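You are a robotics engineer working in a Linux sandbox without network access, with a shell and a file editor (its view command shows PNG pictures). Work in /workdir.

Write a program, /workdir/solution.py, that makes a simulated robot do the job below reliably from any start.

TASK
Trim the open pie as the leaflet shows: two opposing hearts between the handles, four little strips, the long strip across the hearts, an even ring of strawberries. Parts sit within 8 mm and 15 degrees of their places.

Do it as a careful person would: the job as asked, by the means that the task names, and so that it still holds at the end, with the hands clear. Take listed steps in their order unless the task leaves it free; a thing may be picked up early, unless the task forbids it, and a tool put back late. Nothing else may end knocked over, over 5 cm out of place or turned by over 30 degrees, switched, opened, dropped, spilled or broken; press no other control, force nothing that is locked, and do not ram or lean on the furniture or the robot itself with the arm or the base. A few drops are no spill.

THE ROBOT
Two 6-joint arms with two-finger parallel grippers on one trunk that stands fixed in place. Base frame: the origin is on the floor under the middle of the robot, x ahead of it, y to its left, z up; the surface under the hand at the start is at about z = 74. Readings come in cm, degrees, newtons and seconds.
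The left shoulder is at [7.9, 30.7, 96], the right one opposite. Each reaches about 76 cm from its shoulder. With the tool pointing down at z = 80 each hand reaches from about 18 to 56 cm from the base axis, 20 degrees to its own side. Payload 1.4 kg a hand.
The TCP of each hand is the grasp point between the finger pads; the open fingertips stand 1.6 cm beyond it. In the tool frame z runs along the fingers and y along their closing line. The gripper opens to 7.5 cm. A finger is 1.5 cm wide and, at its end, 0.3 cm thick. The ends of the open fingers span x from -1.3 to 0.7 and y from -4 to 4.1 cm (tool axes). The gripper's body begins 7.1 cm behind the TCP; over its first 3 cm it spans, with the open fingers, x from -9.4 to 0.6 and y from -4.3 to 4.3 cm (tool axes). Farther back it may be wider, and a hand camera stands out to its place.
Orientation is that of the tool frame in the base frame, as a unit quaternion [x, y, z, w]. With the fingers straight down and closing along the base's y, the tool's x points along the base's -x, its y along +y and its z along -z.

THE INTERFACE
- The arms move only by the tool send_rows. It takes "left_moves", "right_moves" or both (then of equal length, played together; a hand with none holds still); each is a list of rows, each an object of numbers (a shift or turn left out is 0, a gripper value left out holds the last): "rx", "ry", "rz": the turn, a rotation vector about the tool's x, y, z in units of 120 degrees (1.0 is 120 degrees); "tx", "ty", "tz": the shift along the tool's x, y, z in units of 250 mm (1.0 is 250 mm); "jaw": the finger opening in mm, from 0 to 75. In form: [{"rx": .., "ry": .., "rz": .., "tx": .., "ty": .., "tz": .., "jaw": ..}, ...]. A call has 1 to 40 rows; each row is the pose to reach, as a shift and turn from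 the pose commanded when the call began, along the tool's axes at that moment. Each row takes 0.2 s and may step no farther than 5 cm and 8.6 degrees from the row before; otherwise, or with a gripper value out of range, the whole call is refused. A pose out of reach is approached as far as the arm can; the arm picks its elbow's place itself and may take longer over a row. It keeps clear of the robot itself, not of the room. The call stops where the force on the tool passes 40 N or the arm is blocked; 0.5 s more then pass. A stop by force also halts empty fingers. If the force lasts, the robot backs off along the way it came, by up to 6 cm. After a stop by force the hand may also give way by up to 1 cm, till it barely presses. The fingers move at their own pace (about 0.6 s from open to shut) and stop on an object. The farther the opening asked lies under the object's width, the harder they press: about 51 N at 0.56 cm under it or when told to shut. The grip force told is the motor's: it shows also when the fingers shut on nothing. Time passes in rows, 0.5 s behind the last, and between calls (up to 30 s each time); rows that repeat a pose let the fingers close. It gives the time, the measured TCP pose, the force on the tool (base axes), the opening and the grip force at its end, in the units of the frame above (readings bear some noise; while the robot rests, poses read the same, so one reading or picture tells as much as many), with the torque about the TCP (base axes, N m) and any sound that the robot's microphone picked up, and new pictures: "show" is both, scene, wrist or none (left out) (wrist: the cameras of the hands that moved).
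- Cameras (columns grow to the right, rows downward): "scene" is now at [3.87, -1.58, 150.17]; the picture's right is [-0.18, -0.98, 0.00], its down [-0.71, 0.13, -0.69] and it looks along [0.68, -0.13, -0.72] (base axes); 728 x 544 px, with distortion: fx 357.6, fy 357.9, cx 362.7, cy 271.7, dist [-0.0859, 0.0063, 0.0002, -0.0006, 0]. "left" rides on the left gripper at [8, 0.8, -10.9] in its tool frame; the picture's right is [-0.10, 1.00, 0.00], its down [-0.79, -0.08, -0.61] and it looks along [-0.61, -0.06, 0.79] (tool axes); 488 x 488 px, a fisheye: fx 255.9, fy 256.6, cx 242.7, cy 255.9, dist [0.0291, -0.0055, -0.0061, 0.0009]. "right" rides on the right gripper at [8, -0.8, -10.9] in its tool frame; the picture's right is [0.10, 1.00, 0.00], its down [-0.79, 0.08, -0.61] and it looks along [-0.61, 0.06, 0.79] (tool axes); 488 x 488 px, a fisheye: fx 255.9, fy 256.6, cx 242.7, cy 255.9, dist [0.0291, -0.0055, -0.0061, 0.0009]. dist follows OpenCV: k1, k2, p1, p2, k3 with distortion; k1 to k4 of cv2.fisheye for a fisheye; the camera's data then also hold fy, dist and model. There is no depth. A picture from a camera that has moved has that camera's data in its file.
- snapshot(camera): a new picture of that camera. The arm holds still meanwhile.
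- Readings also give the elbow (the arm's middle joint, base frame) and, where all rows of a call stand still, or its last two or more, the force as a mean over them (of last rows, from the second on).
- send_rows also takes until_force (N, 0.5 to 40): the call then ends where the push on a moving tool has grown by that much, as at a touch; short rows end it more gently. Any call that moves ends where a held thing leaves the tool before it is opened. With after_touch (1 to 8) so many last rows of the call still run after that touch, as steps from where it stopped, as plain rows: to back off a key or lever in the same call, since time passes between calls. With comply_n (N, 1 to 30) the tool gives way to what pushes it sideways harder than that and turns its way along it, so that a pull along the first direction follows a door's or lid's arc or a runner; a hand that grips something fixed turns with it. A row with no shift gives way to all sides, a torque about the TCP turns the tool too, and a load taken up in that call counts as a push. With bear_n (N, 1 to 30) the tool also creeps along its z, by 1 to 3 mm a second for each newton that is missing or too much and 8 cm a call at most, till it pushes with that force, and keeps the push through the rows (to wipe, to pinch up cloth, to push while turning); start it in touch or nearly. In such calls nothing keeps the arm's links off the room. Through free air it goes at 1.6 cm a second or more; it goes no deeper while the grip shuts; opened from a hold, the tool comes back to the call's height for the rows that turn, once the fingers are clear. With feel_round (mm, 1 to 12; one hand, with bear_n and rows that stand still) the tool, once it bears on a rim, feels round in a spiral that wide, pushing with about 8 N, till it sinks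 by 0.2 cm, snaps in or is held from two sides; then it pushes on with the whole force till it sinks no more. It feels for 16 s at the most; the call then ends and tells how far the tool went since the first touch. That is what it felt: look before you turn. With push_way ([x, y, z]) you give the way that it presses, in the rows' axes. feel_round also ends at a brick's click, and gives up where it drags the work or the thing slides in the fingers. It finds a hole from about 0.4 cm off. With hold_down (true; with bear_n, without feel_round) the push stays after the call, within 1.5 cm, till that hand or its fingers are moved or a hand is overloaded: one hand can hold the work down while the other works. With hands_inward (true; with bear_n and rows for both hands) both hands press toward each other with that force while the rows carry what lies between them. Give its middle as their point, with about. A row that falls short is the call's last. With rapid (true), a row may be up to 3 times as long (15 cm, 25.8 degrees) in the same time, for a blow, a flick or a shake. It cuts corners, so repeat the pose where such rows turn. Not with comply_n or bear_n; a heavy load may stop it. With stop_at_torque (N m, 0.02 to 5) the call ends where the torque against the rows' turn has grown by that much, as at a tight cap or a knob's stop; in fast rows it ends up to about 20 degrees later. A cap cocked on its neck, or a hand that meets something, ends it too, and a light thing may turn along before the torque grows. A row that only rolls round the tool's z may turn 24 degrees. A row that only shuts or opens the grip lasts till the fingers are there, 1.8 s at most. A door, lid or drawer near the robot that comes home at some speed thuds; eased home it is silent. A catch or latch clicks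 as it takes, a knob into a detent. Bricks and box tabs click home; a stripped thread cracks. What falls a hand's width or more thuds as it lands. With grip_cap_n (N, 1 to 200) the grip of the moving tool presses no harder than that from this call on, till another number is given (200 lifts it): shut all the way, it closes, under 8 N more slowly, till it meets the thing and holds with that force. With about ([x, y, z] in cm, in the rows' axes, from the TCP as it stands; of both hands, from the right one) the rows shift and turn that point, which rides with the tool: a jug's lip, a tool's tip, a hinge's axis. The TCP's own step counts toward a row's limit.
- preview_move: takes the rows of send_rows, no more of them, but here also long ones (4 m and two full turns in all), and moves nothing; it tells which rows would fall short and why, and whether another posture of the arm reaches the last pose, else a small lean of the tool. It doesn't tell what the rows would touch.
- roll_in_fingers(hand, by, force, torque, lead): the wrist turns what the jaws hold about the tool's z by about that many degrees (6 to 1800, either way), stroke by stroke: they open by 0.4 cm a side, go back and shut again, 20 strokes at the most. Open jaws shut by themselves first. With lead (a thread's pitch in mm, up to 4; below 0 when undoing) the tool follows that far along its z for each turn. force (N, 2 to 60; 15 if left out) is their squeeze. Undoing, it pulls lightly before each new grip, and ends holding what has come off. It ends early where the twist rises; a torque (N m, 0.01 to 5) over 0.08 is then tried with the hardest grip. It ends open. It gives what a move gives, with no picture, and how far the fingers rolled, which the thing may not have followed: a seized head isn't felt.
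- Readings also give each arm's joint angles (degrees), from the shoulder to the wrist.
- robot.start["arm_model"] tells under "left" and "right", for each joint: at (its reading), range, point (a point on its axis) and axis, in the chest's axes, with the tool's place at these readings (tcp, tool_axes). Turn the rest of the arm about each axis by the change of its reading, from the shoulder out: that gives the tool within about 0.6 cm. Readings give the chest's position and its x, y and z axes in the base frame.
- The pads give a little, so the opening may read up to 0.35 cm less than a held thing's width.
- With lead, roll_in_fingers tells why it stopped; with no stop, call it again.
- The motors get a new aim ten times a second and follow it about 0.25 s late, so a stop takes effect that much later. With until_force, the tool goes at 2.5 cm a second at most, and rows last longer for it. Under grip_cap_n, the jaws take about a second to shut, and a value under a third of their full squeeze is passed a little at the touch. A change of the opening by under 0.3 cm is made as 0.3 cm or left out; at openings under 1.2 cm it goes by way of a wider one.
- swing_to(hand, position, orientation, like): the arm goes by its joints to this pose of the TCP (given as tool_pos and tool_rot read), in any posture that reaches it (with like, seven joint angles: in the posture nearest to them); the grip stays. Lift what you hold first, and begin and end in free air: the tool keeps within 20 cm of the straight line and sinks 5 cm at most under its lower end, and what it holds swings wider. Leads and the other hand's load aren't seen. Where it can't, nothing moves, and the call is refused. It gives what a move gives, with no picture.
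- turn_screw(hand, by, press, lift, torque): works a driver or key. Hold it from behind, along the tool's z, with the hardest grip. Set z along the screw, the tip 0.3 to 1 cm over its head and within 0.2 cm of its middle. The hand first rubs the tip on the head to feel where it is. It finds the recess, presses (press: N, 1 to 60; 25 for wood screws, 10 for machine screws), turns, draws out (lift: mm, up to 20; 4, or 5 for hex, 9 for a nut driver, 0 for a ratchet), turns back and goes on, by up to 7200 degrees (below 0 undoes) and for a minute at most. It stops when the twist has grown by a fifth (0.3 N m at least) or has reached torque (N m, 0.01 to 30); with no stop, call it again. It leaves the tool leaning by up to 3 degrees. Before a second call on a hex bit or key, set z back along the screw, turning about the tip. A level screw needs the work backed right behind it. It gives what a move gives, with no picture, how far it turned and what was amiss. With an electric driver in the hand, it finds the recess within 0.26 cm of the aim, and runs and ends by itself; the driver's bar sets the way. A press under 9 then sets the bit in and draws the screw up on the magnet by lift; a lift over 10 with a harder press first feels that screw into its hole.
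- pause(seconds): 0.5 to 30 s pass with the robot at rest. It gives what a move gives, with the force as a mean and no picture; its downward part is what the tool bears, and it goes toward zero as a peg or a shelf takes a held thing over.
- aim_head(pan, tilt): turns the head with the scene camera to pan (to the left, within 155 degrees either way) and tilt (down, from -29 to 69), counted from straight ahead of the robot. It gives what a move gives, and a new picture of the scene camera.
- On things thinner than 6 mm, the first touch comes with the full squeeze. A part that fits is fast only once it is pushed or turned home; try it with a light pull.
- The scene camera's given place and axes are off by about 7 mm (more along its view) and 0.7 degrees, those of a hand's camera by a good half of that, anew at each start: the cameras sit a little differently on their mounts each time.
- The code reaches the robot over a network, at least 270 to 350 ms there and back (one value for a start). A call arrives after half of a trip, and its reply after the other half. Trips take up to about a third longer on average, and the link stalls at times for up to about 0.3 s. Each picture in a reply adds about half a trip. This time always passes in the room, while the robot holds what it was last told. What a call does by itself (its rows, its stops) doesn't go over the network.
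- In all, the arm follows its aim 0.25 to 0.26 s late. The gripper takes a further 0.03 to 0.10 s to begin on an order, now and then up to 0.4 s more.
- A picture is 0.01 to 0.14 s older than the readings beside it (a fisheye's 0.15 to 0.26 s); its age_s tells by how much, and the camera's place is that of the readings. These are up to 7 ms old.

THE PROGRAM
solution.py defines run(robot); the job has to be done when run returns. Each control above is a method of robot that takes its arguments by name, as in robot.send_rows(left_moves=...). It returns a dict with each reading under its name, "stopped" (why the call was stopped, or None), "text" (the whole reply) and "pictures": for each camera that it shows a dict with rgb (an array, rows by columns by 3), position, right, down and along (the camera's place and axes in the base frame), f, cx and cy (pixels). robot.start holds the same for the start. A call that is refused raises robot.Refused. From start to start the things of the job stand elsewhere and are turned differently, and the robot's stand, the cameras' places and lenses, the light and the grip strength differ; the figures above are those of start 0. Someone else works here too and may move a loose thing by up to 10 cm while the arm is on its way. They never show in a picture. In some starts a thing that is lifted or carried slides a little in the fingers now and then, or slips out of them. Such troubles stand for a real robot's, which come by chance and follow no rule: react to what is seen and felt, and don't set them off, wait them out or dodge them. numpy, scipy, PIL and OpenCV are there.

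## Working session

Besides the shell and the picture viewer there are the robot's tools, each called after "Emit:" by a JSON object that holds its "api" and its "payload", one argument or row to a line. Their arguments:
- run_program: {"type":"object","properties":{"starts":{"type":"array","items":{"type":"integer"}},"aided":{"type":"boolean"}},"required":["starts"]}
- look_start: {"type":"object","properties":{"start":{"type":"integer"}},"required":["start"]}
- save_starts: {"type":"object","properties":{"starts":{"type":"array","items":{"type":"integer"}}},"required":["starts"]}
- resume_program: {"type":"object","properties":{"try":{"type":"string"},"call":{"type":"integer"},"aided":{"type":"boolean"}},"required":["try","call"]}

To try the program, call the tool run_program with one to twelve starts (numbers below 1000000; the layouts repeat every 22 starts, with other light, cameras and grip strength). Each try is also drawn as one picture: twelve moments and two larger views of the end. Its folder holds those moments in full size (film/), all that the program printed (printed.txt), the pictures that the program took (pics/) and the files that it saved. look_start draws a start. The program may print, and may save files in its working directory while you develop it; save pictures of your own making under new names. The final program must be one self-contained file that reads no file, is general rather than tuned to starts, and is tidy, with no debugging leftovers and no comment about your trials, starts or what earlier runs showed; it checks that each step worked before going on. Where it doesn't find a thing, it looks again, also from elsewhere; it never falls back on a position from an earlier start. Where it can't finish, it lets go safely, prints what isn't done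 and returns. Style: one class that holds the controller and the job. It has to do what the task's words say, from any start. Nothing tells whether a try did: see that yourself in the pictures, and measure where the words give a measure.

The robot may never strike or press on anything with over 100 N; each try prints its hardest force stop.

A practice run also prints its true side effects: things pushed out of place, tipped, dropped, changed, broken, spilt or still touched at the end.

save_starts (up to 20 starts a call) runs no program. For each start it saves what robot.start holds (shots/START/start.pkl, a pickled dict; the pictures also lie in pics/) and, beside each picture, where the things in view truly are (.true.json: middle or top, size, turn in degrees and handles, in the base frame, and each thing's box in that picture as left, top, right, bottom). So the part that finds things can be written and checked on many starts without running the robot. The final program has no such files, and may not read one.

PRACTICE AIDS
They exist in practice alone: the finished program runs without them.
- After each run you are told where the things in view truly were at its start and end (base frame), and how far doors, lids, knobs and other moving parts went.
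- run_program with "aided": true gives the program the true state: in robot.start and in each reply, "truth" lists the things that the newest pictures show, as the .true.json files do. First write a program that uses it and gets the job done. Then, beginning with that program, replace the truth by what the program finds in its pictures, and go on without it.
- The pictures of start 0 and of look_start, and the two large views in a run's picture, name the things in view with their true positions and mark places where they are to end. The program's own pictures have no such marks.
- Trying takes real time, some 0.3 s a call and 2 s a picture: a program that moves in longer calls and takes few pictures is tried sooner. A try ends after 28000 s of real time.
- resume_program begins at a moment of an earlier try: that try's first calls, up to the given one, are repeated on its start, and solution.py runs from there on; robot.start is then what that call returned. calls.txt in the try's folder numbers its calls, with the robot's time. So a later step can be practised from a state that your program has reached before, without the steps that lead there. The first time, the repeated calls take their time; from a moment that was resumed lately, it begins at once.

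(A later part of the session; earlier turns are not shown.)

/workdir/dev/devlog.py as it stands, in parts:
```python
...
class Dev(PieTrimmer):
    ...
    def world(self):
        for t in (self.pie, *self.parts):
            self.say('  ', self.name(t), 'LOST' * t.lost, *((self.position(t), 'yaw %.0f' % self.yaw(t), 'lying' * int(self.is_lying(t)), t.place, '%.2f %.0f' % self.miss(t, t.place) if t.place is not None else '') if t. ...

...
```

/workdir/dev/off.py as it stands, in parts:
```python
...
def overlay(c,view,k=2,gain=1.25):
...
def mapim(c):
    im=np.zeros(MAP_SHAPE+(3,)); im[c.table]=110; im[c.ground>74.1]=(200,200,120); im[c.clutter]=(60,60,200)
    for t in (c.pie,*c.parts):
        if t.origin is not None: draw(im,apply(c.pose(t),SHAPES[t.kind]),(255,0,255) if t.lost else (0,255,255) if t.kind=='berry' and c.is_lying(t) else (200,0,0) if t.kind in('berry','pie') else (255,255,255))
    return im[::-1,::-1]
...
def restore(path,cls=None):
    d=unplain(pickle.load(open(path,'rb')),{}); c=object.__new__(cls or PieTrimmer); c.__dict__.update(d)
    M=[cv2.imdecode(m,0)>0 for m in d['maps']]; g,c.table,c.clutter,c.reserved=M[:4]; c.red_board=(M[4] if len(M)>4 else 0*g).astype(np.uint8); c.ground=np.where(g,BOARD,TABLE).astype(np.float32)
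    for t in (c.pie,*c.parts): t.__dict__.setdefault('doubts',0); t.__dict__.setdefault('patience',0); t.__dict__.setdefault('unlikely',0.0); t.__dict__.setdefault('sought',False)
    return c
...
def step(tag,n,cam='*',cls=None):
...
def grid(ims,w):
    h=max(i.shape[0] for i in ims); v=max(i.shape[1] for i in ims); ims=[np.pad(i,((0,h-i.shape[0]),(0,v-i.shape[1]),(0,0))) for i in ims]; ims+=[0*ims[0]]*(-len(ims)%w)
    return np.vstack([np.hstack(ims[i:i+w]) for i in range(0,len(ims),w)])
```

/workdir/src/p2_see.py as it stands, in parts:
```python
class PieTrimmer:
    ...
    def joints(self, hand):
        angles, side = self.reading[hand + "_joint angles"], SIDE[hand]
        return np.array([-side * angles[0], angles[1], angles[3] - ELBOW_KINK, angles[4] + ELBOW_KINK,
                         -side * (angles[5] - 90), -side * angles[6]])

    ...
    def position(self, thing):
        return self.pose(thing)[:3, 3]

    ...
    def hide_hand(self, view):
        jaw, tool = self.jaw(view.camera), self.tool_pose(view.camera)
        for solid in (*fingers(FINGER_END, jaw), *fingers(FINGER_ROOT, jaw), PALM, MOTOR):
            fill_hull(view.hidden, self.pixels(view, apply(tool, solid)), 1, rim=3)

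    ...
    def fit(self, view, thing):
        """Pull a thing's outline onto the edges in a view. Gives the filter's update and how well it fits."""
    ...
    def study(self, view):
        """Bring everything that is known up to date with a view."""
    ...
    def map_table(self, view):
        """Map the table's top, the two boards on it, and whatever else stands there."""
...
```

```bash
cd /workdir && cat > tmp/v403.py <<'E'
import sys; sys.path.insert(0,'/workdir/dev')
from off import *
c,v=step('060_start403',3); c.map_table(v); c.study(v)
a=overlay(c,v,2)[150:950]
c=restore('/workdir/runs/060_start403/world.pkl'); m=mapim(c)
cv2.imwrite('tmp/o.png',np.clip(grid([a,m],1),0,255).astype(np.uint8)[...,::-1])
E
python tmp/v403.py
```

```text
(no output)
```

View /workdir/tmp/o.png

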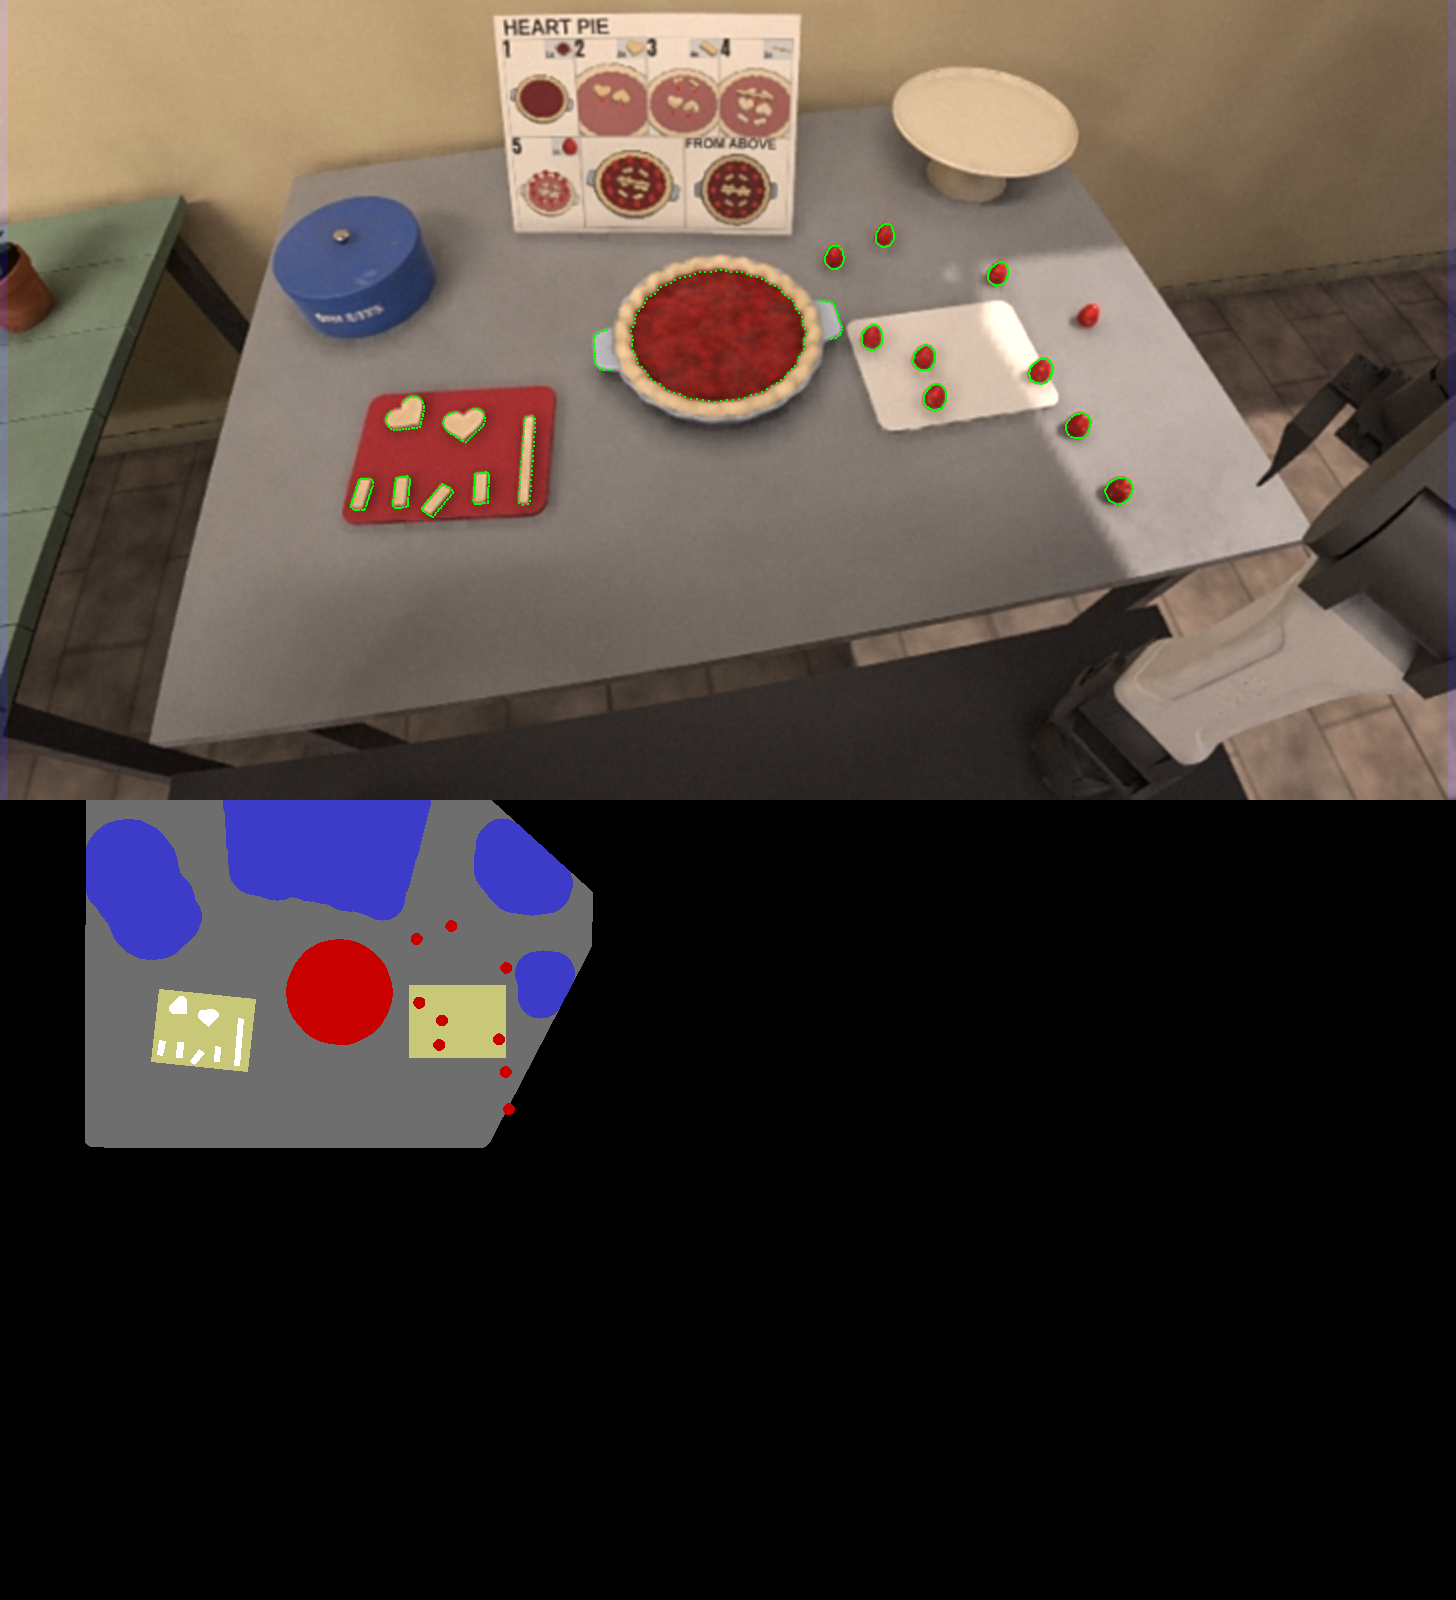

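```bash
cd /workdir && cat > tmp/v401.py <<'E'
import sys; sys.path.insert(0,'/workdir/dev')
from off import *
ims=[]
for tag,n in (('060_start401',157),('060_start401',172),('060_start403',27),('060_start403',426),('060_start403',428),('060_start403',436)):
    try: c,v=step(tag,n)
    except Exception as e: print(tag,n,e); continue
    if v.camera!='scene' and tag.endswith('401'):
        c2,v2=step(tag,n); c2.hide_hand(v2); f=c2.fit(v2,c2.pie); print(tag,n,'pie shown %.2f misfit %.2f surprise %.1f'%(f.shown,f.misfit,f.surprise),c2.joints(v.camera).round())
    c.study(v); print(tag,n,c.position(c.parts[16]).round(1) if c.parts[16].origin is not None else None)
    im=np.ascontiguousarray(overlay(c,v,1)); cv2.putText(im,'%s %d'%(tag[-3:],n),(5,25),0,.8,(255,255,0),2); ims.append(im)
cv2.imwrite('tmp/o.png',np.clip(grid(ims,3),0,255).astype(np.uint8)[...,::-1])
E
python tmp/v401.py
```

```text
060_start401 157 pie shown 0.61 misfit 0.92 surprise 0.1 [ -2.  71.   8. 102.   9.  87.]
060_start401 157 [ 63.3 -60.2  75.7]
060_start401 172 pie shown 0.60 misfit 0.86 surprise 0.2 [  3.  67.  13. 100.  -8. -88.]
060_start401 172 [ 63.3 -60.3  75.7]
060_start403 27 [42.5 13.4 75.9]
060_start403 426 [43.  14.7 74.7]
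060_start403 428 list index out of range
060_start403 436 [43.  14.7 79.6]
```

View /workdir/tmp/o.png

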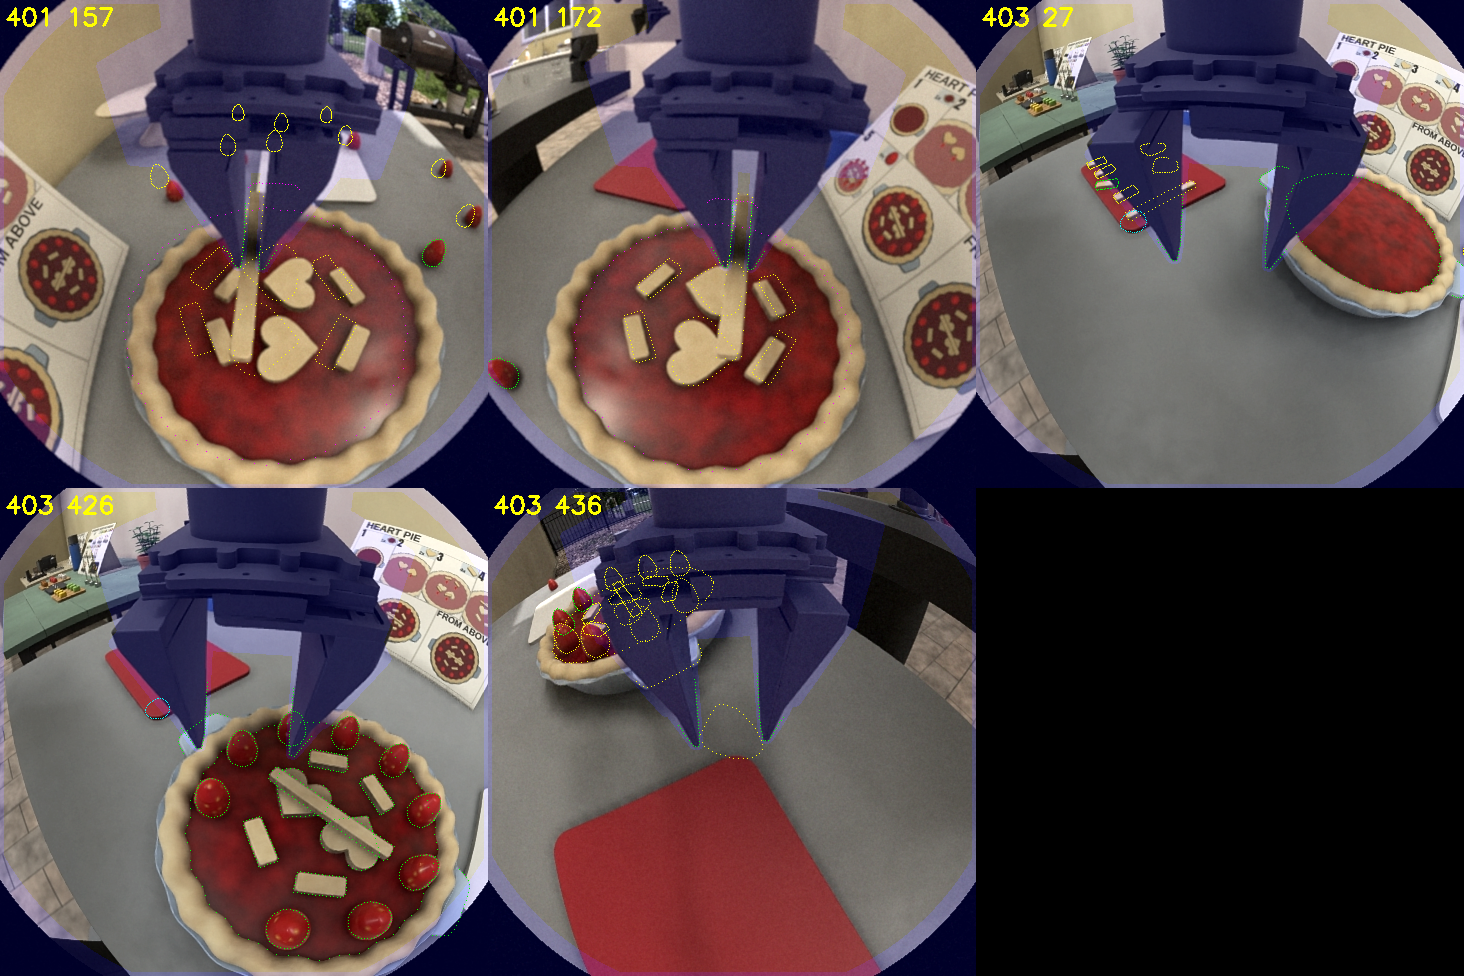

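```bash
cd /workdir && wc -l src/*.py && cat src/p1_head.py
```

```text
  427 src/p1_head.py
  490 src/p2_see.py
  248 src/p3_move.py
  137 src/p4_plan.py
  398 src/p5_job.py
 1700 total
"""Trim the pie: two hearts, four little strips, the long strip, then a ring of strawberries.

A pie that is out of easy reach is slid nearer by its handles, and slid back when it is trimmed.
The arms' readings are some degrees off, so one Kalman filter holds the errors of both arms and
of all cameras together with the poses of the things. It is fed with the things' outlines in every
picture. Lengths are in cm, angles in degrees, poses are 4 x 4 matrices in the base frame.
"""
import contextlib

import cv2
import numpy as np
from scipy import ndimage
from scipy.spatial.transform import Rotation

X, Y, Z = 0, 1, 2
HANDS = ("left", "right")
SIDE = {"left": 1, "right": -1}

# Heights in the room.
TABLE, BOARD, FILLING, CRUST, HANDLE, CLUTTER = 74.0, 74.8, 78.3, 79.3, 78.05, 90.0
PASTRY_THICKNESS, BOARD_SIZE = 0.8, np.array([24.0, 18.0])
BESIDE_HEARTS = 0.4  # this much of the long strip's outline can show when it lies across them
LYING_TILT, RIGHTING_LEAN = 106.0, 20.0

# The arm. Joints: swivel, shoulder, elbow, wrist pitch, wrist yaw, roll.
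ARM_BASE, SHOULDER, UPPER_ARM, FOREARM, WRIST = (6.0, 30.0, 96.02), 2.02, 26.39, 25.2, 7.42
WRIST_TO_TCP, ELBOW_KINK, STRAIGHTEST = np.array([4.39, 0.0, 16.6]), 13.72, 7.0
JOINT_LOW = np.array([-140.0, -85.0, 6.0, -71.0, -85.0, -115.0])
JOINT_HIGH = np.array([140.0, 115.0, 155.0, 99.0, 85.0, 115.0])
JOINT_COMFORT = np.array([10.0, 10.0, 45.0, 12.0, 20.0, 15.0])
FRICTION_LAG, BACKLASH = np.array([0.27, 0.8, 0.4, 0.27, 0.35, 0.32]), 0.18
STIFFNESS = np.array([1.35, 1.35, 1.35, 0.25, 0.17, 0.12])  # N m per degree
PLATFORM_EDGE, PLATFORM_ROOM = np.array([11.0, 82.0]), 8.0  # the robot's own front edge (x, z)
PARKED = np.array([62.0, 0.0, 88.0, 90.0, 0.0, 0.0])
STRETCHED = 24.0  # with the elbow straighter than this, friction can read as a force that stops the arm
ELBOW_BEND = np.array([0.0, -22.0, 30.0, -8.0, 0.0, 0.0])  # takes the hand up and back
ROW_KEYS, ROW_UNITS = ("tx", "ty", "tz", "rx", "ry", "rz"), np.array([25.0] * 3 + [120.0] * 3)
HEAD_AIMS = ((-10.0, 55.0), (-35.0, 50.0), (15.0, 55.0))
SLIDE_FORCE, HOVER, HOOK_GAP, RELAY_COST = 10.5, 5.0, 1.0, 3.0
# Where the shut fingers touch a handle to pull (-1) and to push (1) the pie: nearer to their tips, and deeper.
HOOK_TOUCH = {-1: np.array([[0.7, 0.0, -0.2], [0.7, 0.0, -0.7]]), 1: np.array([[-1.2, 0.0, 0.8], [-1.4, 0.0, 0.6]])}
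FAR = 69.5  # from this far out a standing berry is drawn nearer before it is taken
BERRY_DRIFT = 0.25  # how far a berry settles toward the hand, at most, when tilted fingers let it go
GAP, WIDER = 0.68, 0.61  # how much wider than a thing the fingers open, and more where there is room
JAW_STEP, NARROW = 0.3, 1.152  # the fingers' shortest move, and the opening under which they move by way of a wider one

# An arm's part of the filter's state, and how far each entry may be off at first.
OFFSET, LOCAL, STAND, MOUNT, SLACK = slice(0, 6), slice(6, 12), slice(12, 18), slice(18, 24), 24
LOCAL_SPREAD = np.array([0.1, 0.12, 0.12, 0.2, 0.25, 0.15])
ARM_SPREAD = np.r_[[2.2] * 6, LOCAL_SPREAD, 1, 1, 1, 0.7, 1, 0.3, [0.35] * 3, [0.45] * 3, 0.08]
HEAD_SPREAD = np.array([0.7, 0.7, 1.2, 0.7, 0.7, 0.7])
SEATED, SLID = (0.15, 0.06, 0.12, 1.0, 2.0, 1.5), (0.6, 0.1, 0.6, 4.0, 15.0, 4.0)  # a part in the fingers
RIDING = (0.06, 0.06, 0.03, 0.3, 0.3, 1.0)  # a part on the pie when that has moved

# The map of the table.
CELL, MAP_CORNER, MAP_SHAPE = 0.25, np.array([0.0, -105.0]), (440, 720)
MARGINS, LEAST_MARGINS = (0.25, 0.75, 1.5), (0.25, 0.75, 1.0)


def shift(by):
    by = np.asarray(by, float)
    pose = np.tile(np.eye(4), by.shape[:-1] + (1, 1))
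    pose[..., :3, 3] = by
    return pose


def turn(axis, angle):
    angle = np.radians(angle)
    pose = np.tile(np.eye(4), np.shape(angle) + (1, 1))
    a, b = (axis + 1) % 3, (axis + 2) % 3
    pose[..., a, a] = pose[..., b, b] = np.cos(angle)
    pose[..., b, a], pose[..., a, b] = np.sin(angle), -np.sin(angle)
    return pose


def rigid(six):
    """The pose for a shift and a rotation vector."""
    six = np.asarray(six, float)
    pose = shift(six[..., :3])
    pose[..., :3, :3] = Rotation.from_rotvec(six[..., 3:], degrees=True).as_matrix()
    return pose


def unrigid(pose):
    vector = Rotation.from_matrix(pose[..., :3, :3]).as_rotvec(degrees=True)
    return np.concatenate([pose[..., :3, 3], vector], -1)


def inverse(pose):
    return np.linalg.inv(pose)


def apply(pose, points):
    return points @ np.swapaxes(pose[..., :3, :3], -1, -2) + pose[..., None, :3, 3]


def length(vectors):
    return np.linalg.norm(vectors, axis=-1)


def unit(vectors):
    return vectors / (length(vectors)[..., None] + 1e-12)


def bearing(vectors):
    return np.degrees(np.arctan2(vectors[..., Y], vectors[..., X]))


def combinations(*values):
    return [grid.ravel() for grid in np.meshgrid(*values, indexing="ij")]


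def disc(radius):
    return cv2.getStructuringElement(cv2.MORPH_ELLIPSE, (2 * int(round(radius)) + 1,) * 2)


def fill_hull(image, pixels, value, rim=0):
    hull = cv2.convexHull(np.clip(np.round(pixels), -9999, 9999).astype(np.int32))
    cv2.fillConvexPoly(image, hull, value)
    if rim:
        cv2.polylines(image, [hull], True, value, 2 * rim)


def cells(points):
    """The map's (row, column) for points of the room."""
    index = np.round((np.asarray(points)[..., :2] - MAP_CORNER) / CELL).astype(int)
    return np.clip(index[..., 0], 0, MAP_SHAPE[0] - 1), np.clip(index[..., 1], 0, MAP_SHAPE[1] - 1)


def draw(image, points, value):
    fill_hull(image, (points[:, 1::-1] - MAP_CORNER[::-1]) / CELL, value)


def hand_turn(heading, tilt, roll=0.0):
    """Fingers down, then tipped forward along a heading, then rolled."""
    return turn(Z, heading) @ turn(Y, 180.0 - np.asarray(tilt)) @ turn(Z, roll)


def arm_base(hand):
    return np.array(ARM_BASE) * [1, SIDE[hand], 1]


def forward(q):
    """The tool's pose relative to the arm's base."""
    pose = turn(Z, q[..., 0]) @ shift([SHOULDER, 0, 0])
    for joint, link in ((1, UPPER_ARM), (2, FOREARM), (3, WRIST)):
        pose = pose @ turn(Y, q[..., joint]) @ shift([0, 0, link])
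    return pose @ turn(X, q[..., 4]) @ turn(Z, q[..., 5]) @ shift(WRIST_TO_TCP)


def backward(pose):
    """The joints for a pose relative to the arm's base; beyond its reach the arm is at its straightest."""
    wrist = pose[..., :3, 3] - pose[..., :3, :3] @ WRIST_TO_TCP
    swivel = bearing(wrist)
    rest = turn(Z, -swivel) @ pose
    pitch = np.arctan2(rest[..., 0, 2], rest[..., 2, 2]) % (2 * np.pi)
    yaw = -np.arcsin(np.clip(rest[..., 1, 2], -1, 1))
    roll = np.arctan2(rest[..., 1, 0], rest[..., 1, 1])
    out = length(wrist[..., :2]) - SHOULDER - WRIST * np.sin(pitch)
    up = wrist[..., Z] - WRIST * np.cos(pitch)
    cosine = (out ** 2 + up ** 2 - UPPER_ARM ** 2 - FOREARM ** 2) / (2 * UPPER_ARM * FOREARM)
    elbow = np.maximum(np.arccos(np.clip(cosine, -1, 1)), np.radians(STRAIGHTEST))
    lift = np.arctan2(out, up) - np.arctan2(FOREARM * np.sin(elbow), UPPER_ARM + FOREARM * np.cos(elbow))
    return np.degrees(np.stack([np.radians(swivel), lift, elbow, pitch - lift - elbow, yaw, roll], -1))


def prism(outline, low, high):
    return np.vstack([np.c_[outline, np.full(len(outline), z)] for z in (low, high)])


def slab(long, wide):
    return prism(np.array([[1, 1], [-1, 1], [-1, -1], [1, -1]]) * [long / 2, wide / 2], -0.4, 0.4)


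def circle(radius, count=24):
    angle = np.arange(count) * 2 * np.pi / count
    return np.c_[radius * np.cos(angle), radius * np.sin(angle)]


def revolved(profile, count=24):
    return np.vstack([np.c_[circle(radius, count), np.full(count, z)] for z, radius in profile])


def heart_shape():
    angle = np.radians(np.linspace(-47, 90, 10))
    lobe = np.c_[1.2 + 1.3 * np.cos(angle), 0.8 + 1.3 * np.sin(angle)]
    return prism(np.vstack([lobe, lobe * [-1, 1], [[0, -2.1]]]), -0.4, 0.4)


def loft(sections, gap):
    """Points on the sides of a body given by its sections (z, x from, x to, y from, y to)."""
    sections, points = np.array(sections, float), []
    for z in np.linspace(sections[0, 0], sections[-1, 0], int(np.ptp(sections[:, 0]) / gap) + 2):
        x0, x1, y0, y1 = (np.interp(z, sections[:, 0], sections[:, k]) for k in range(1, 5))
        xs, ys = (np.linspace(a, b, int((b - a) / gap) + 2) for a, b in ((x0, x1), (y0, y1)))
        points += [(x, y, z) for x in xs for y in ys if x in (x0, x1) or y in (y0, y1)]
    return np.array(points)


# Shapes about their middles (the pie: about its foot, handles along x).
SHAPES = {
    "heart": heart_shape(),
    "little strip": slab(3.6, 1.4),
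    "long strip": slab(11.6, 1.1),
    "berry": revolved([(-1.7, 1.03), (-1.3, 1.28), (-0.6, 1.36), (0.65, 1.07), (1.3, 0.68), (1.7, 0.28)]),
    "pie": revolved([(0.0, 11.0), (4.2, 13.15), (4.9, 13.0), (5.3, 12.3)], 36),
}
HALF_HANDLE = np.array([[12.5, 3.55], [14.9, 2.95], [15.5, 2.6], [15.8, 1.9]])
HANDLE_SHAPE = prism(np.vstack([HALF_HANDLE, HALF_HANDLE * [1, -1]]), HANDLE - TABLE - 0.45, HANDLE - TABLE)
HANDLE_SHAPES = (HANDLE_SHAPE, HANDLE_SHAPE * [-1, 1, 1])
CRUST_RINGS = np.array([np.c_[circle(radius + crimp * np.sin(np.arange(96) * np.pi / 2), 96), np.full(96, z)]
                        for radius, crimp, z in ((11.04, 0.135, 4.2), (11.03, 0.07, 4.7), (11.63, 0.0, 5.3))])

# The hand in the tool frame; a finger's y counts outward from its pad.
FINGER_END = loft([(-1.4, -3.4, 0.7, 0, 1.08), (1.6, -0.4, 0.7, 0, 0.3)], 0.7)
FINGER_ROOT = loft([(-5.6, -10.5, 0.7, 0, 2.7), (-3.8, -6.0, 0.7, 0, 2.1), (-1.4, -3.4, 0.7, 0, 1.3)], 1.8)
PALM = loft([(-9.5, -10.5, 0.7, -4.6, 4.6), (-5.6, -10.5, 0.7, -4.6, 4.6)], 2.4)
MOTOR = loft([(-15.0, -7.5, -1.4, -3.1, 3.1), (-9.5, -7.5, -1.4, -3.1, 3.1)], 4.0)
CAMERA_BOX = np.array([(x, y, z) for y in (-1.2, 0.0, 1.2)
                       for x, z in ((9.2, -10.3), (10.7, -12.2), (7.3, -11.8), (8.8, -13.7))])
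HAND_CORNERS = np.array([[10.0, 0.0, -12.0], [-10.5, 4.6, -7.5], [-10.5, -4.6, -7.5]])

# The leaflet: what goes where on the pie (along the handles, across them, turn), in its order.
DESIGN = (
    [("heart", -2.9, 0.0, 0.0), ("heart", 2.9, 0.0, 180.0)]
    + [("little strip", 2.75 * u, 4.87 * v, -29.0 * u * v) for u in (-1, 1) for v in (-1, 1)]
    + [("long strip", 0.0, 0.0, 0.0)]
    + [("berry", u, v, 0.0) for u, v in circle(9.0, 10)]
)
AIMED_MISS, LAST_LEEWAY = (0.5, 8.5), 1.5  # in cm and degrees; with the leeway still within what is asked
RING = [index for index, (kind, *_) in enumerate(DESIGN) if kind == "berry"]
SYMMETRY = {"heart": 360.0, "little strip": 180.0, "long strip": 180.0, "berry": 15.0, "pie": 180.0}

# Where pastry can be pinched: x, y, the hand's heading, the width between the pads, and a cost.
PINCHES = {
    "heart": [(-0.64 * side, 0.2, 43.0 * side + about, 4.3, 0.0) for side in (1, -1) for about in (0, 180)]
    + [(0.0, 0.8, heading, 5.0, 0.5) for heading in (90, 270)],
    "little strip": [(0.0, 0.0, 0.0, 1.4, 0.7), (0.0, 0.0, 90.0, 3.6, 0.0)],
    "long strip": [(0.0, 0.0, 0.0, 1.1, 0.0)],
}
# Where a berry can be pinched: height on its axis, how far along the fingers, the width, and a cost.
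BERRY_PINCHES = ((-0.6, 1.0, 2.79, 0.0), (-0.2, 1.15, 2.78, 0.6), (0.2, 1.4, 2.76, 1.5))


class Record:
    def __init__(self, **fields):
        self.__dict__.update(fields)


class Trouble(Exception):
    """A step could not be done."""


def fingers(shape, jaw):
    return [(shape + [0, jaw / 2, 0]) * [1, side, 1] for side in (1, -1)]


def hand_points(jaw):
    """Points on the fingers' ends, and on the rest of the hand."""
    return np.vstack(fingers(FINGER_END, jaw)), np.vstack([*fingers(FINGER_ROOT, jaw), PALM, MOTOR, CAMERA_BOX])


def clearance(points, heights):
    return np.min(points[..., Z] - heights[cells(points)], -1)


def raised(pose, by):
    return shift([0.0, 0.0, by]) @ pose


def backed(tool, by):
    """A tool pose drawn back: straight up, but along the fingers too where one of them is above the other."""
    slant = 8.0 * np.maximum(abs(tool[..., Z, Y, None]) - 0.1, 0.0)
    return shift(by * unit([0.0, 0.0, 1.0] - slant * tool[..., :3, Z])) @ tool


def alike(kind, poses):
    """All the poses in which a thing is as good as in the given ones, along a new axis."""
    lying = kind == "berry" and poses[..., Z, Z].max() < 0.8
    return poses[..., None, :, :] @ turn(Z, np.arange(0, 360, 360 if lying else SYMMETRY[kind]))


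def resting_pose(kind, spot, floor, yaw, lean=0.0):
    """The pose of a thing that touches the floor under a spot, leaning over toward its yaw."""
    height = -apply(turn(Y, lean), SHAPES[kind])[:, Z].min()
    return shift([spot[X], spot[Y], floor + height]) @ turn(Z, yaw) @ turn(Y, lean)


def holds_for(kind, lying):
    """The ways to hold a thing: the tool's pose in the thing's frame, the open and shut jaw, and a cost."""
    ways = []
    for tilt in np.arange(-38, 72, 4):
        for x, y, heading, width, cost in PINCHES.get(kind, ()):
            tool = shift([x, y, 0.0]) @ hand_turn(heading, tilt) @ shift([-0.2, 0.0, -1.3])
            ways.append((raised(tool, -0.11 - apply(tool, FINGER_END * [1, 0, 1])[:, Z].min()), width, cost))
        for height, depth, width, cost in BERRY_PINCHES[:(2 if lying else 3) * (kind == "berry")]:
            rolls = (0, -22, 22) if tilt > 52 else (0,)
            turns = [(turn(Y, -LYING_TILT * lying) @ hand_turn(heading, tilt, roll), abs(roll) / 20)
                     for roll in rolls for heading in (0, 180)[:1 + lying]]
            ways += [(shift([0.0, 0.0, height]) @ pose @ shift([-0.15, 0.0, -depth]), width, cost + more)
                     for pose, more in turns]
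    return [Record(tool=tool, width=width, jaw=width + GAP, cost=cost) for tool, width, cost in ways]


def rough_holds(lying):
    """Holds on a berry from any side, also with the hand rolled over to reach far. It may turn in these."""
    level, holds = turn(Y, LYING_TILT * lying), []
    shape, belly = apply(level, SHAPES["berry"]), apply(level, np.array([[0.0, 0.0, -0.3]]))[0]
    slants = [(tilt + abs(roll) / 3, roll) for roll in np.r_[-45:-15:5, 20:50:5] for tilt in (42, 44, 46, 48)]
    for heading in np.arange(0, 360 if lying else 1, 15):
        for tilt, roll in slants + [(tilt, 0) for tilt in range(-20, 60, 12)]:
            tool = shift(belly) @ hand_turn(heading, tilt, roll) @ shift([-0.15, 0.0, -1.25])
            across = apply(inverse(tool), shape)[:, Y]
            tool, width = tool @ shift([0.0, (across.min() + across.max()) / 2, 0.0]), np.ptp(across)
            jaw = width + GAP + 0.3 * (roll == 0)
            lift = max(shape[:, Z].min() + 0.03 - apply(tool, hand_points(jaw)[0])[:, Z].min(), 0.0)
            upward = tool[Z, :3] * [1, 0, 1]
            holds.append(Record(tool=inverse(level) @ tool @ shift(lift * upward / (upward @ upward)),
                                width=width + 0.07, jaw=jaw, cost=3.0 * lift + (roll / 25) ** 2 + 2 * (width - 2.7)))
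    return holds


def project(lens, points):
    """Pixels for points in the camera's frame."""
    k = lens["dist"]
    if lens["model"] == "fisheye":
        radius = length(points[:, :2]) + 1e-9
        angle = np.minimum(np.arctan2(radius, points[:, Z]), 1.6)
        flat = points[:, :2] * (angle * np.polyval([*k[3::-1], 1], angle ** 2) / radius)[:, None]
    else:
        x, y = np.clip(points[:, :2] / np.maximum(points[:, 2:], 1e-3), -1.6, 1.6).T
        square = x * x + y * y
        gain = np.polyval([k[4], k[1], k[0], 1], square)
        flat = np.c_[x * gain + 2 * k[2] * x * y + k[3] * (square + 2 * x * x),
                     y * gain + 2 * k[3] * x * y + k[2] * (square + 2 * y * y)]
    return flat * [lens["f"], lens["fy"]] + [lens["cx"], lens["cy"]]


def rays(lens, pixels):
    """Unit rays in the camera's frame for pixels."""
    k = np.asarray(lens["dist"], float)
    flat = (np.asarray(pixels, float) - [lens["cx"], lens["cy"]]) / [lens["f"], lens["fy"]]
    if lens["model"] != "fisheye":
        return unit(np.c_[cv2.undistortPoints(flat[:, None], np.eye(3), k)[:, 0], np.ones(len(flat))])
    angle = radius = length(flat)
    for _ in range(5):
        angle = radius / np.polyval([*k[3::-1], 1], np.minimum(angle, 1.6) ** 2)
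    return np.c_[unit(flat) * np.sin(angle)[:, None], np.cos(angle)]


def sample(image, pixels, outside=0.0):
    pixels = pixels.astype(np.float32).reshape(len(pixels), -1, 2)
    return cv2.remap(image, pixels[..., 0], pixels[..., 1], cv2.INTER_LINEAR, borderValue=outside)


def outline(shape, eye, count):
    """Points along a convex shape's outline as seen from eye, and the outward normals there."""
    sight = shape - eye
    along = unit(sight.mean(0))
    across = unit(np.cross(along, [0.31, 0.83, 0.47]))
    flat = np.c_[sight @ across, sight @ np.cross(along, across)] / np.maximum(sight @ along, 1e-3)[:, None]
    ring = cv2.convexHull(flat.astype(np.float32), returnPoints=False).ravel()
    ring = np.r_[ring, ring[0]]
    run = np.r_[0, np.cumsum(length(np.diff(flat[ring], axis=0)))]
    at = (np.arange(count) + 0.5) * run[-1] / count
    points = np.stack([np.interp(at, run, shape[ring, k]) for k in range(3)], -1)
    edge = np.searchsorted(run, at)
    normals = unit(np.cross(shape[ring[edge]] - shape[ring[edge - 1]], points - eye))
    return points, normals * np.sign(np.sum(normals * (points - shape.mean(0)), 1))[:, None]


def filling_outline(eye):
    """Where the filling ends in a picture: at the crust's foot, or behind its shoulder or its crest."""
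    normals = unit(np.cross(np.cross(CRUST_RINGS, [0, 0, 1.0]), CRUST_RINGS - eye))
    normals *= np.sign(np.sum(normals[..., :2] * CRUST_RINGS[..., :2], -1))[..., None]
    at = np.digitize(-normals[1, :, Z], [0.0, 0.7]), np.arange(CRUST_RINGS.shape[1])
    return CRUST_RINGS[at], normals[at]


def handles_outline(eye):
    """The handles' outlines as far as they show beside the crust."""
    points, normals = np.concatenate([outline(handle, eye, 48) for handle in HANDLE_SHAPES], 1)
    at_crust = points + (eye - points) * ((5.0 - points[:, Z]) / (eye[Z] - points[:, Z]))[:, None]
    shown = (length(points[:, :2]) > 14.2) & (length(at_crust[:, :2]) > 13.4)
    return points[shown], normals[shown]


def opened(mask, radius):
    """The part of a mask on the map in which a disc of this radius can move."""
    return cv2.morphologyEx(mask.astype(np.uint8), cv2.MORPH_OPEN, disc(radius / CELL)) > 0


def patches_of(mask, radius):
    """The sizeable patches of an opened mask, the largest first."""
    labels, _ = ndimage.label(opened(mask, radius))
    areas = np.bincount(labels.ravel())[1:] * CELL ** 2
    return [labels == 1 + k for k in np.argsort(-areas) if areas[k] > 70.0]


def find_board(field):
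    """The corners of the board whose rim shows best in a field that is laid over the map."""
    slopes = np.array(np.gradient(cv2.GaussianBlur(field, (0, 0), 1.0)))
    slopes /= np.maximum(np.hypot(*slopes), 0.25)

    def match(yaw):
        board, corners = np.zeros((131, 131), np.float32), cv2.boxPoints(((65, 65), tuple(BOARD_SIZE / CELL), yaw))
        fill_hull(board, corners, 1)
        score = sum(cv2.filter2D(slope, -1, rim) for slope, rim in zip(slopes, np.gradient(board)))
        return score.max(), corners - 65 + np.unravel_index(np.argmax(score), score.shape)[::-1]

    return max(map(match, np.arange(0.0, 180.0, 3.0)), key=lambda found: found[0])[1]


def find_edges(fields, pixels, normals, reach):
    """How far along each normal a field steps down, and whether one does. The first field that does counts."""
    steps = np.arange(-np.ceil(reach) - 3, np.ceil(reach) + 3.1, 0.5)
    lines, steps = pixels[:, None] + steps[:, None] * normals[:, None], steps[1:-1]
    offsets, found = np.zeros(len(pixels)), np.zeros(len(pixels), bool)
    for field in fields:
        drop = -8 * ndimage.gaussian_filter1d(sample(field, lines), 2.0, axis=1, order=1, mode="nearest")
        before, here, after = drop[:, :-2], drop[:, 1:-1], drop[:, 2:]
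        peak = (here >= before) & (here > after) & (here > 0.35) & (abs(steps) <= reach)
        best = np.argmax(peak * np.minimum(here, 1.0) * np.exp(-(steps / reach) ** 2), 1)
        at = np.arange(len(best)), best
        fine = 0.25 * (before[at] - after[at]) / np.minimum(before[at] - 2 * here[at] + after[at], -1e-6)
        offsets, found = np.where(found, offsets, steps[best] + np.clip(fine, -0.3, 0.3)), found | peak[at]
    return offsets, found
```

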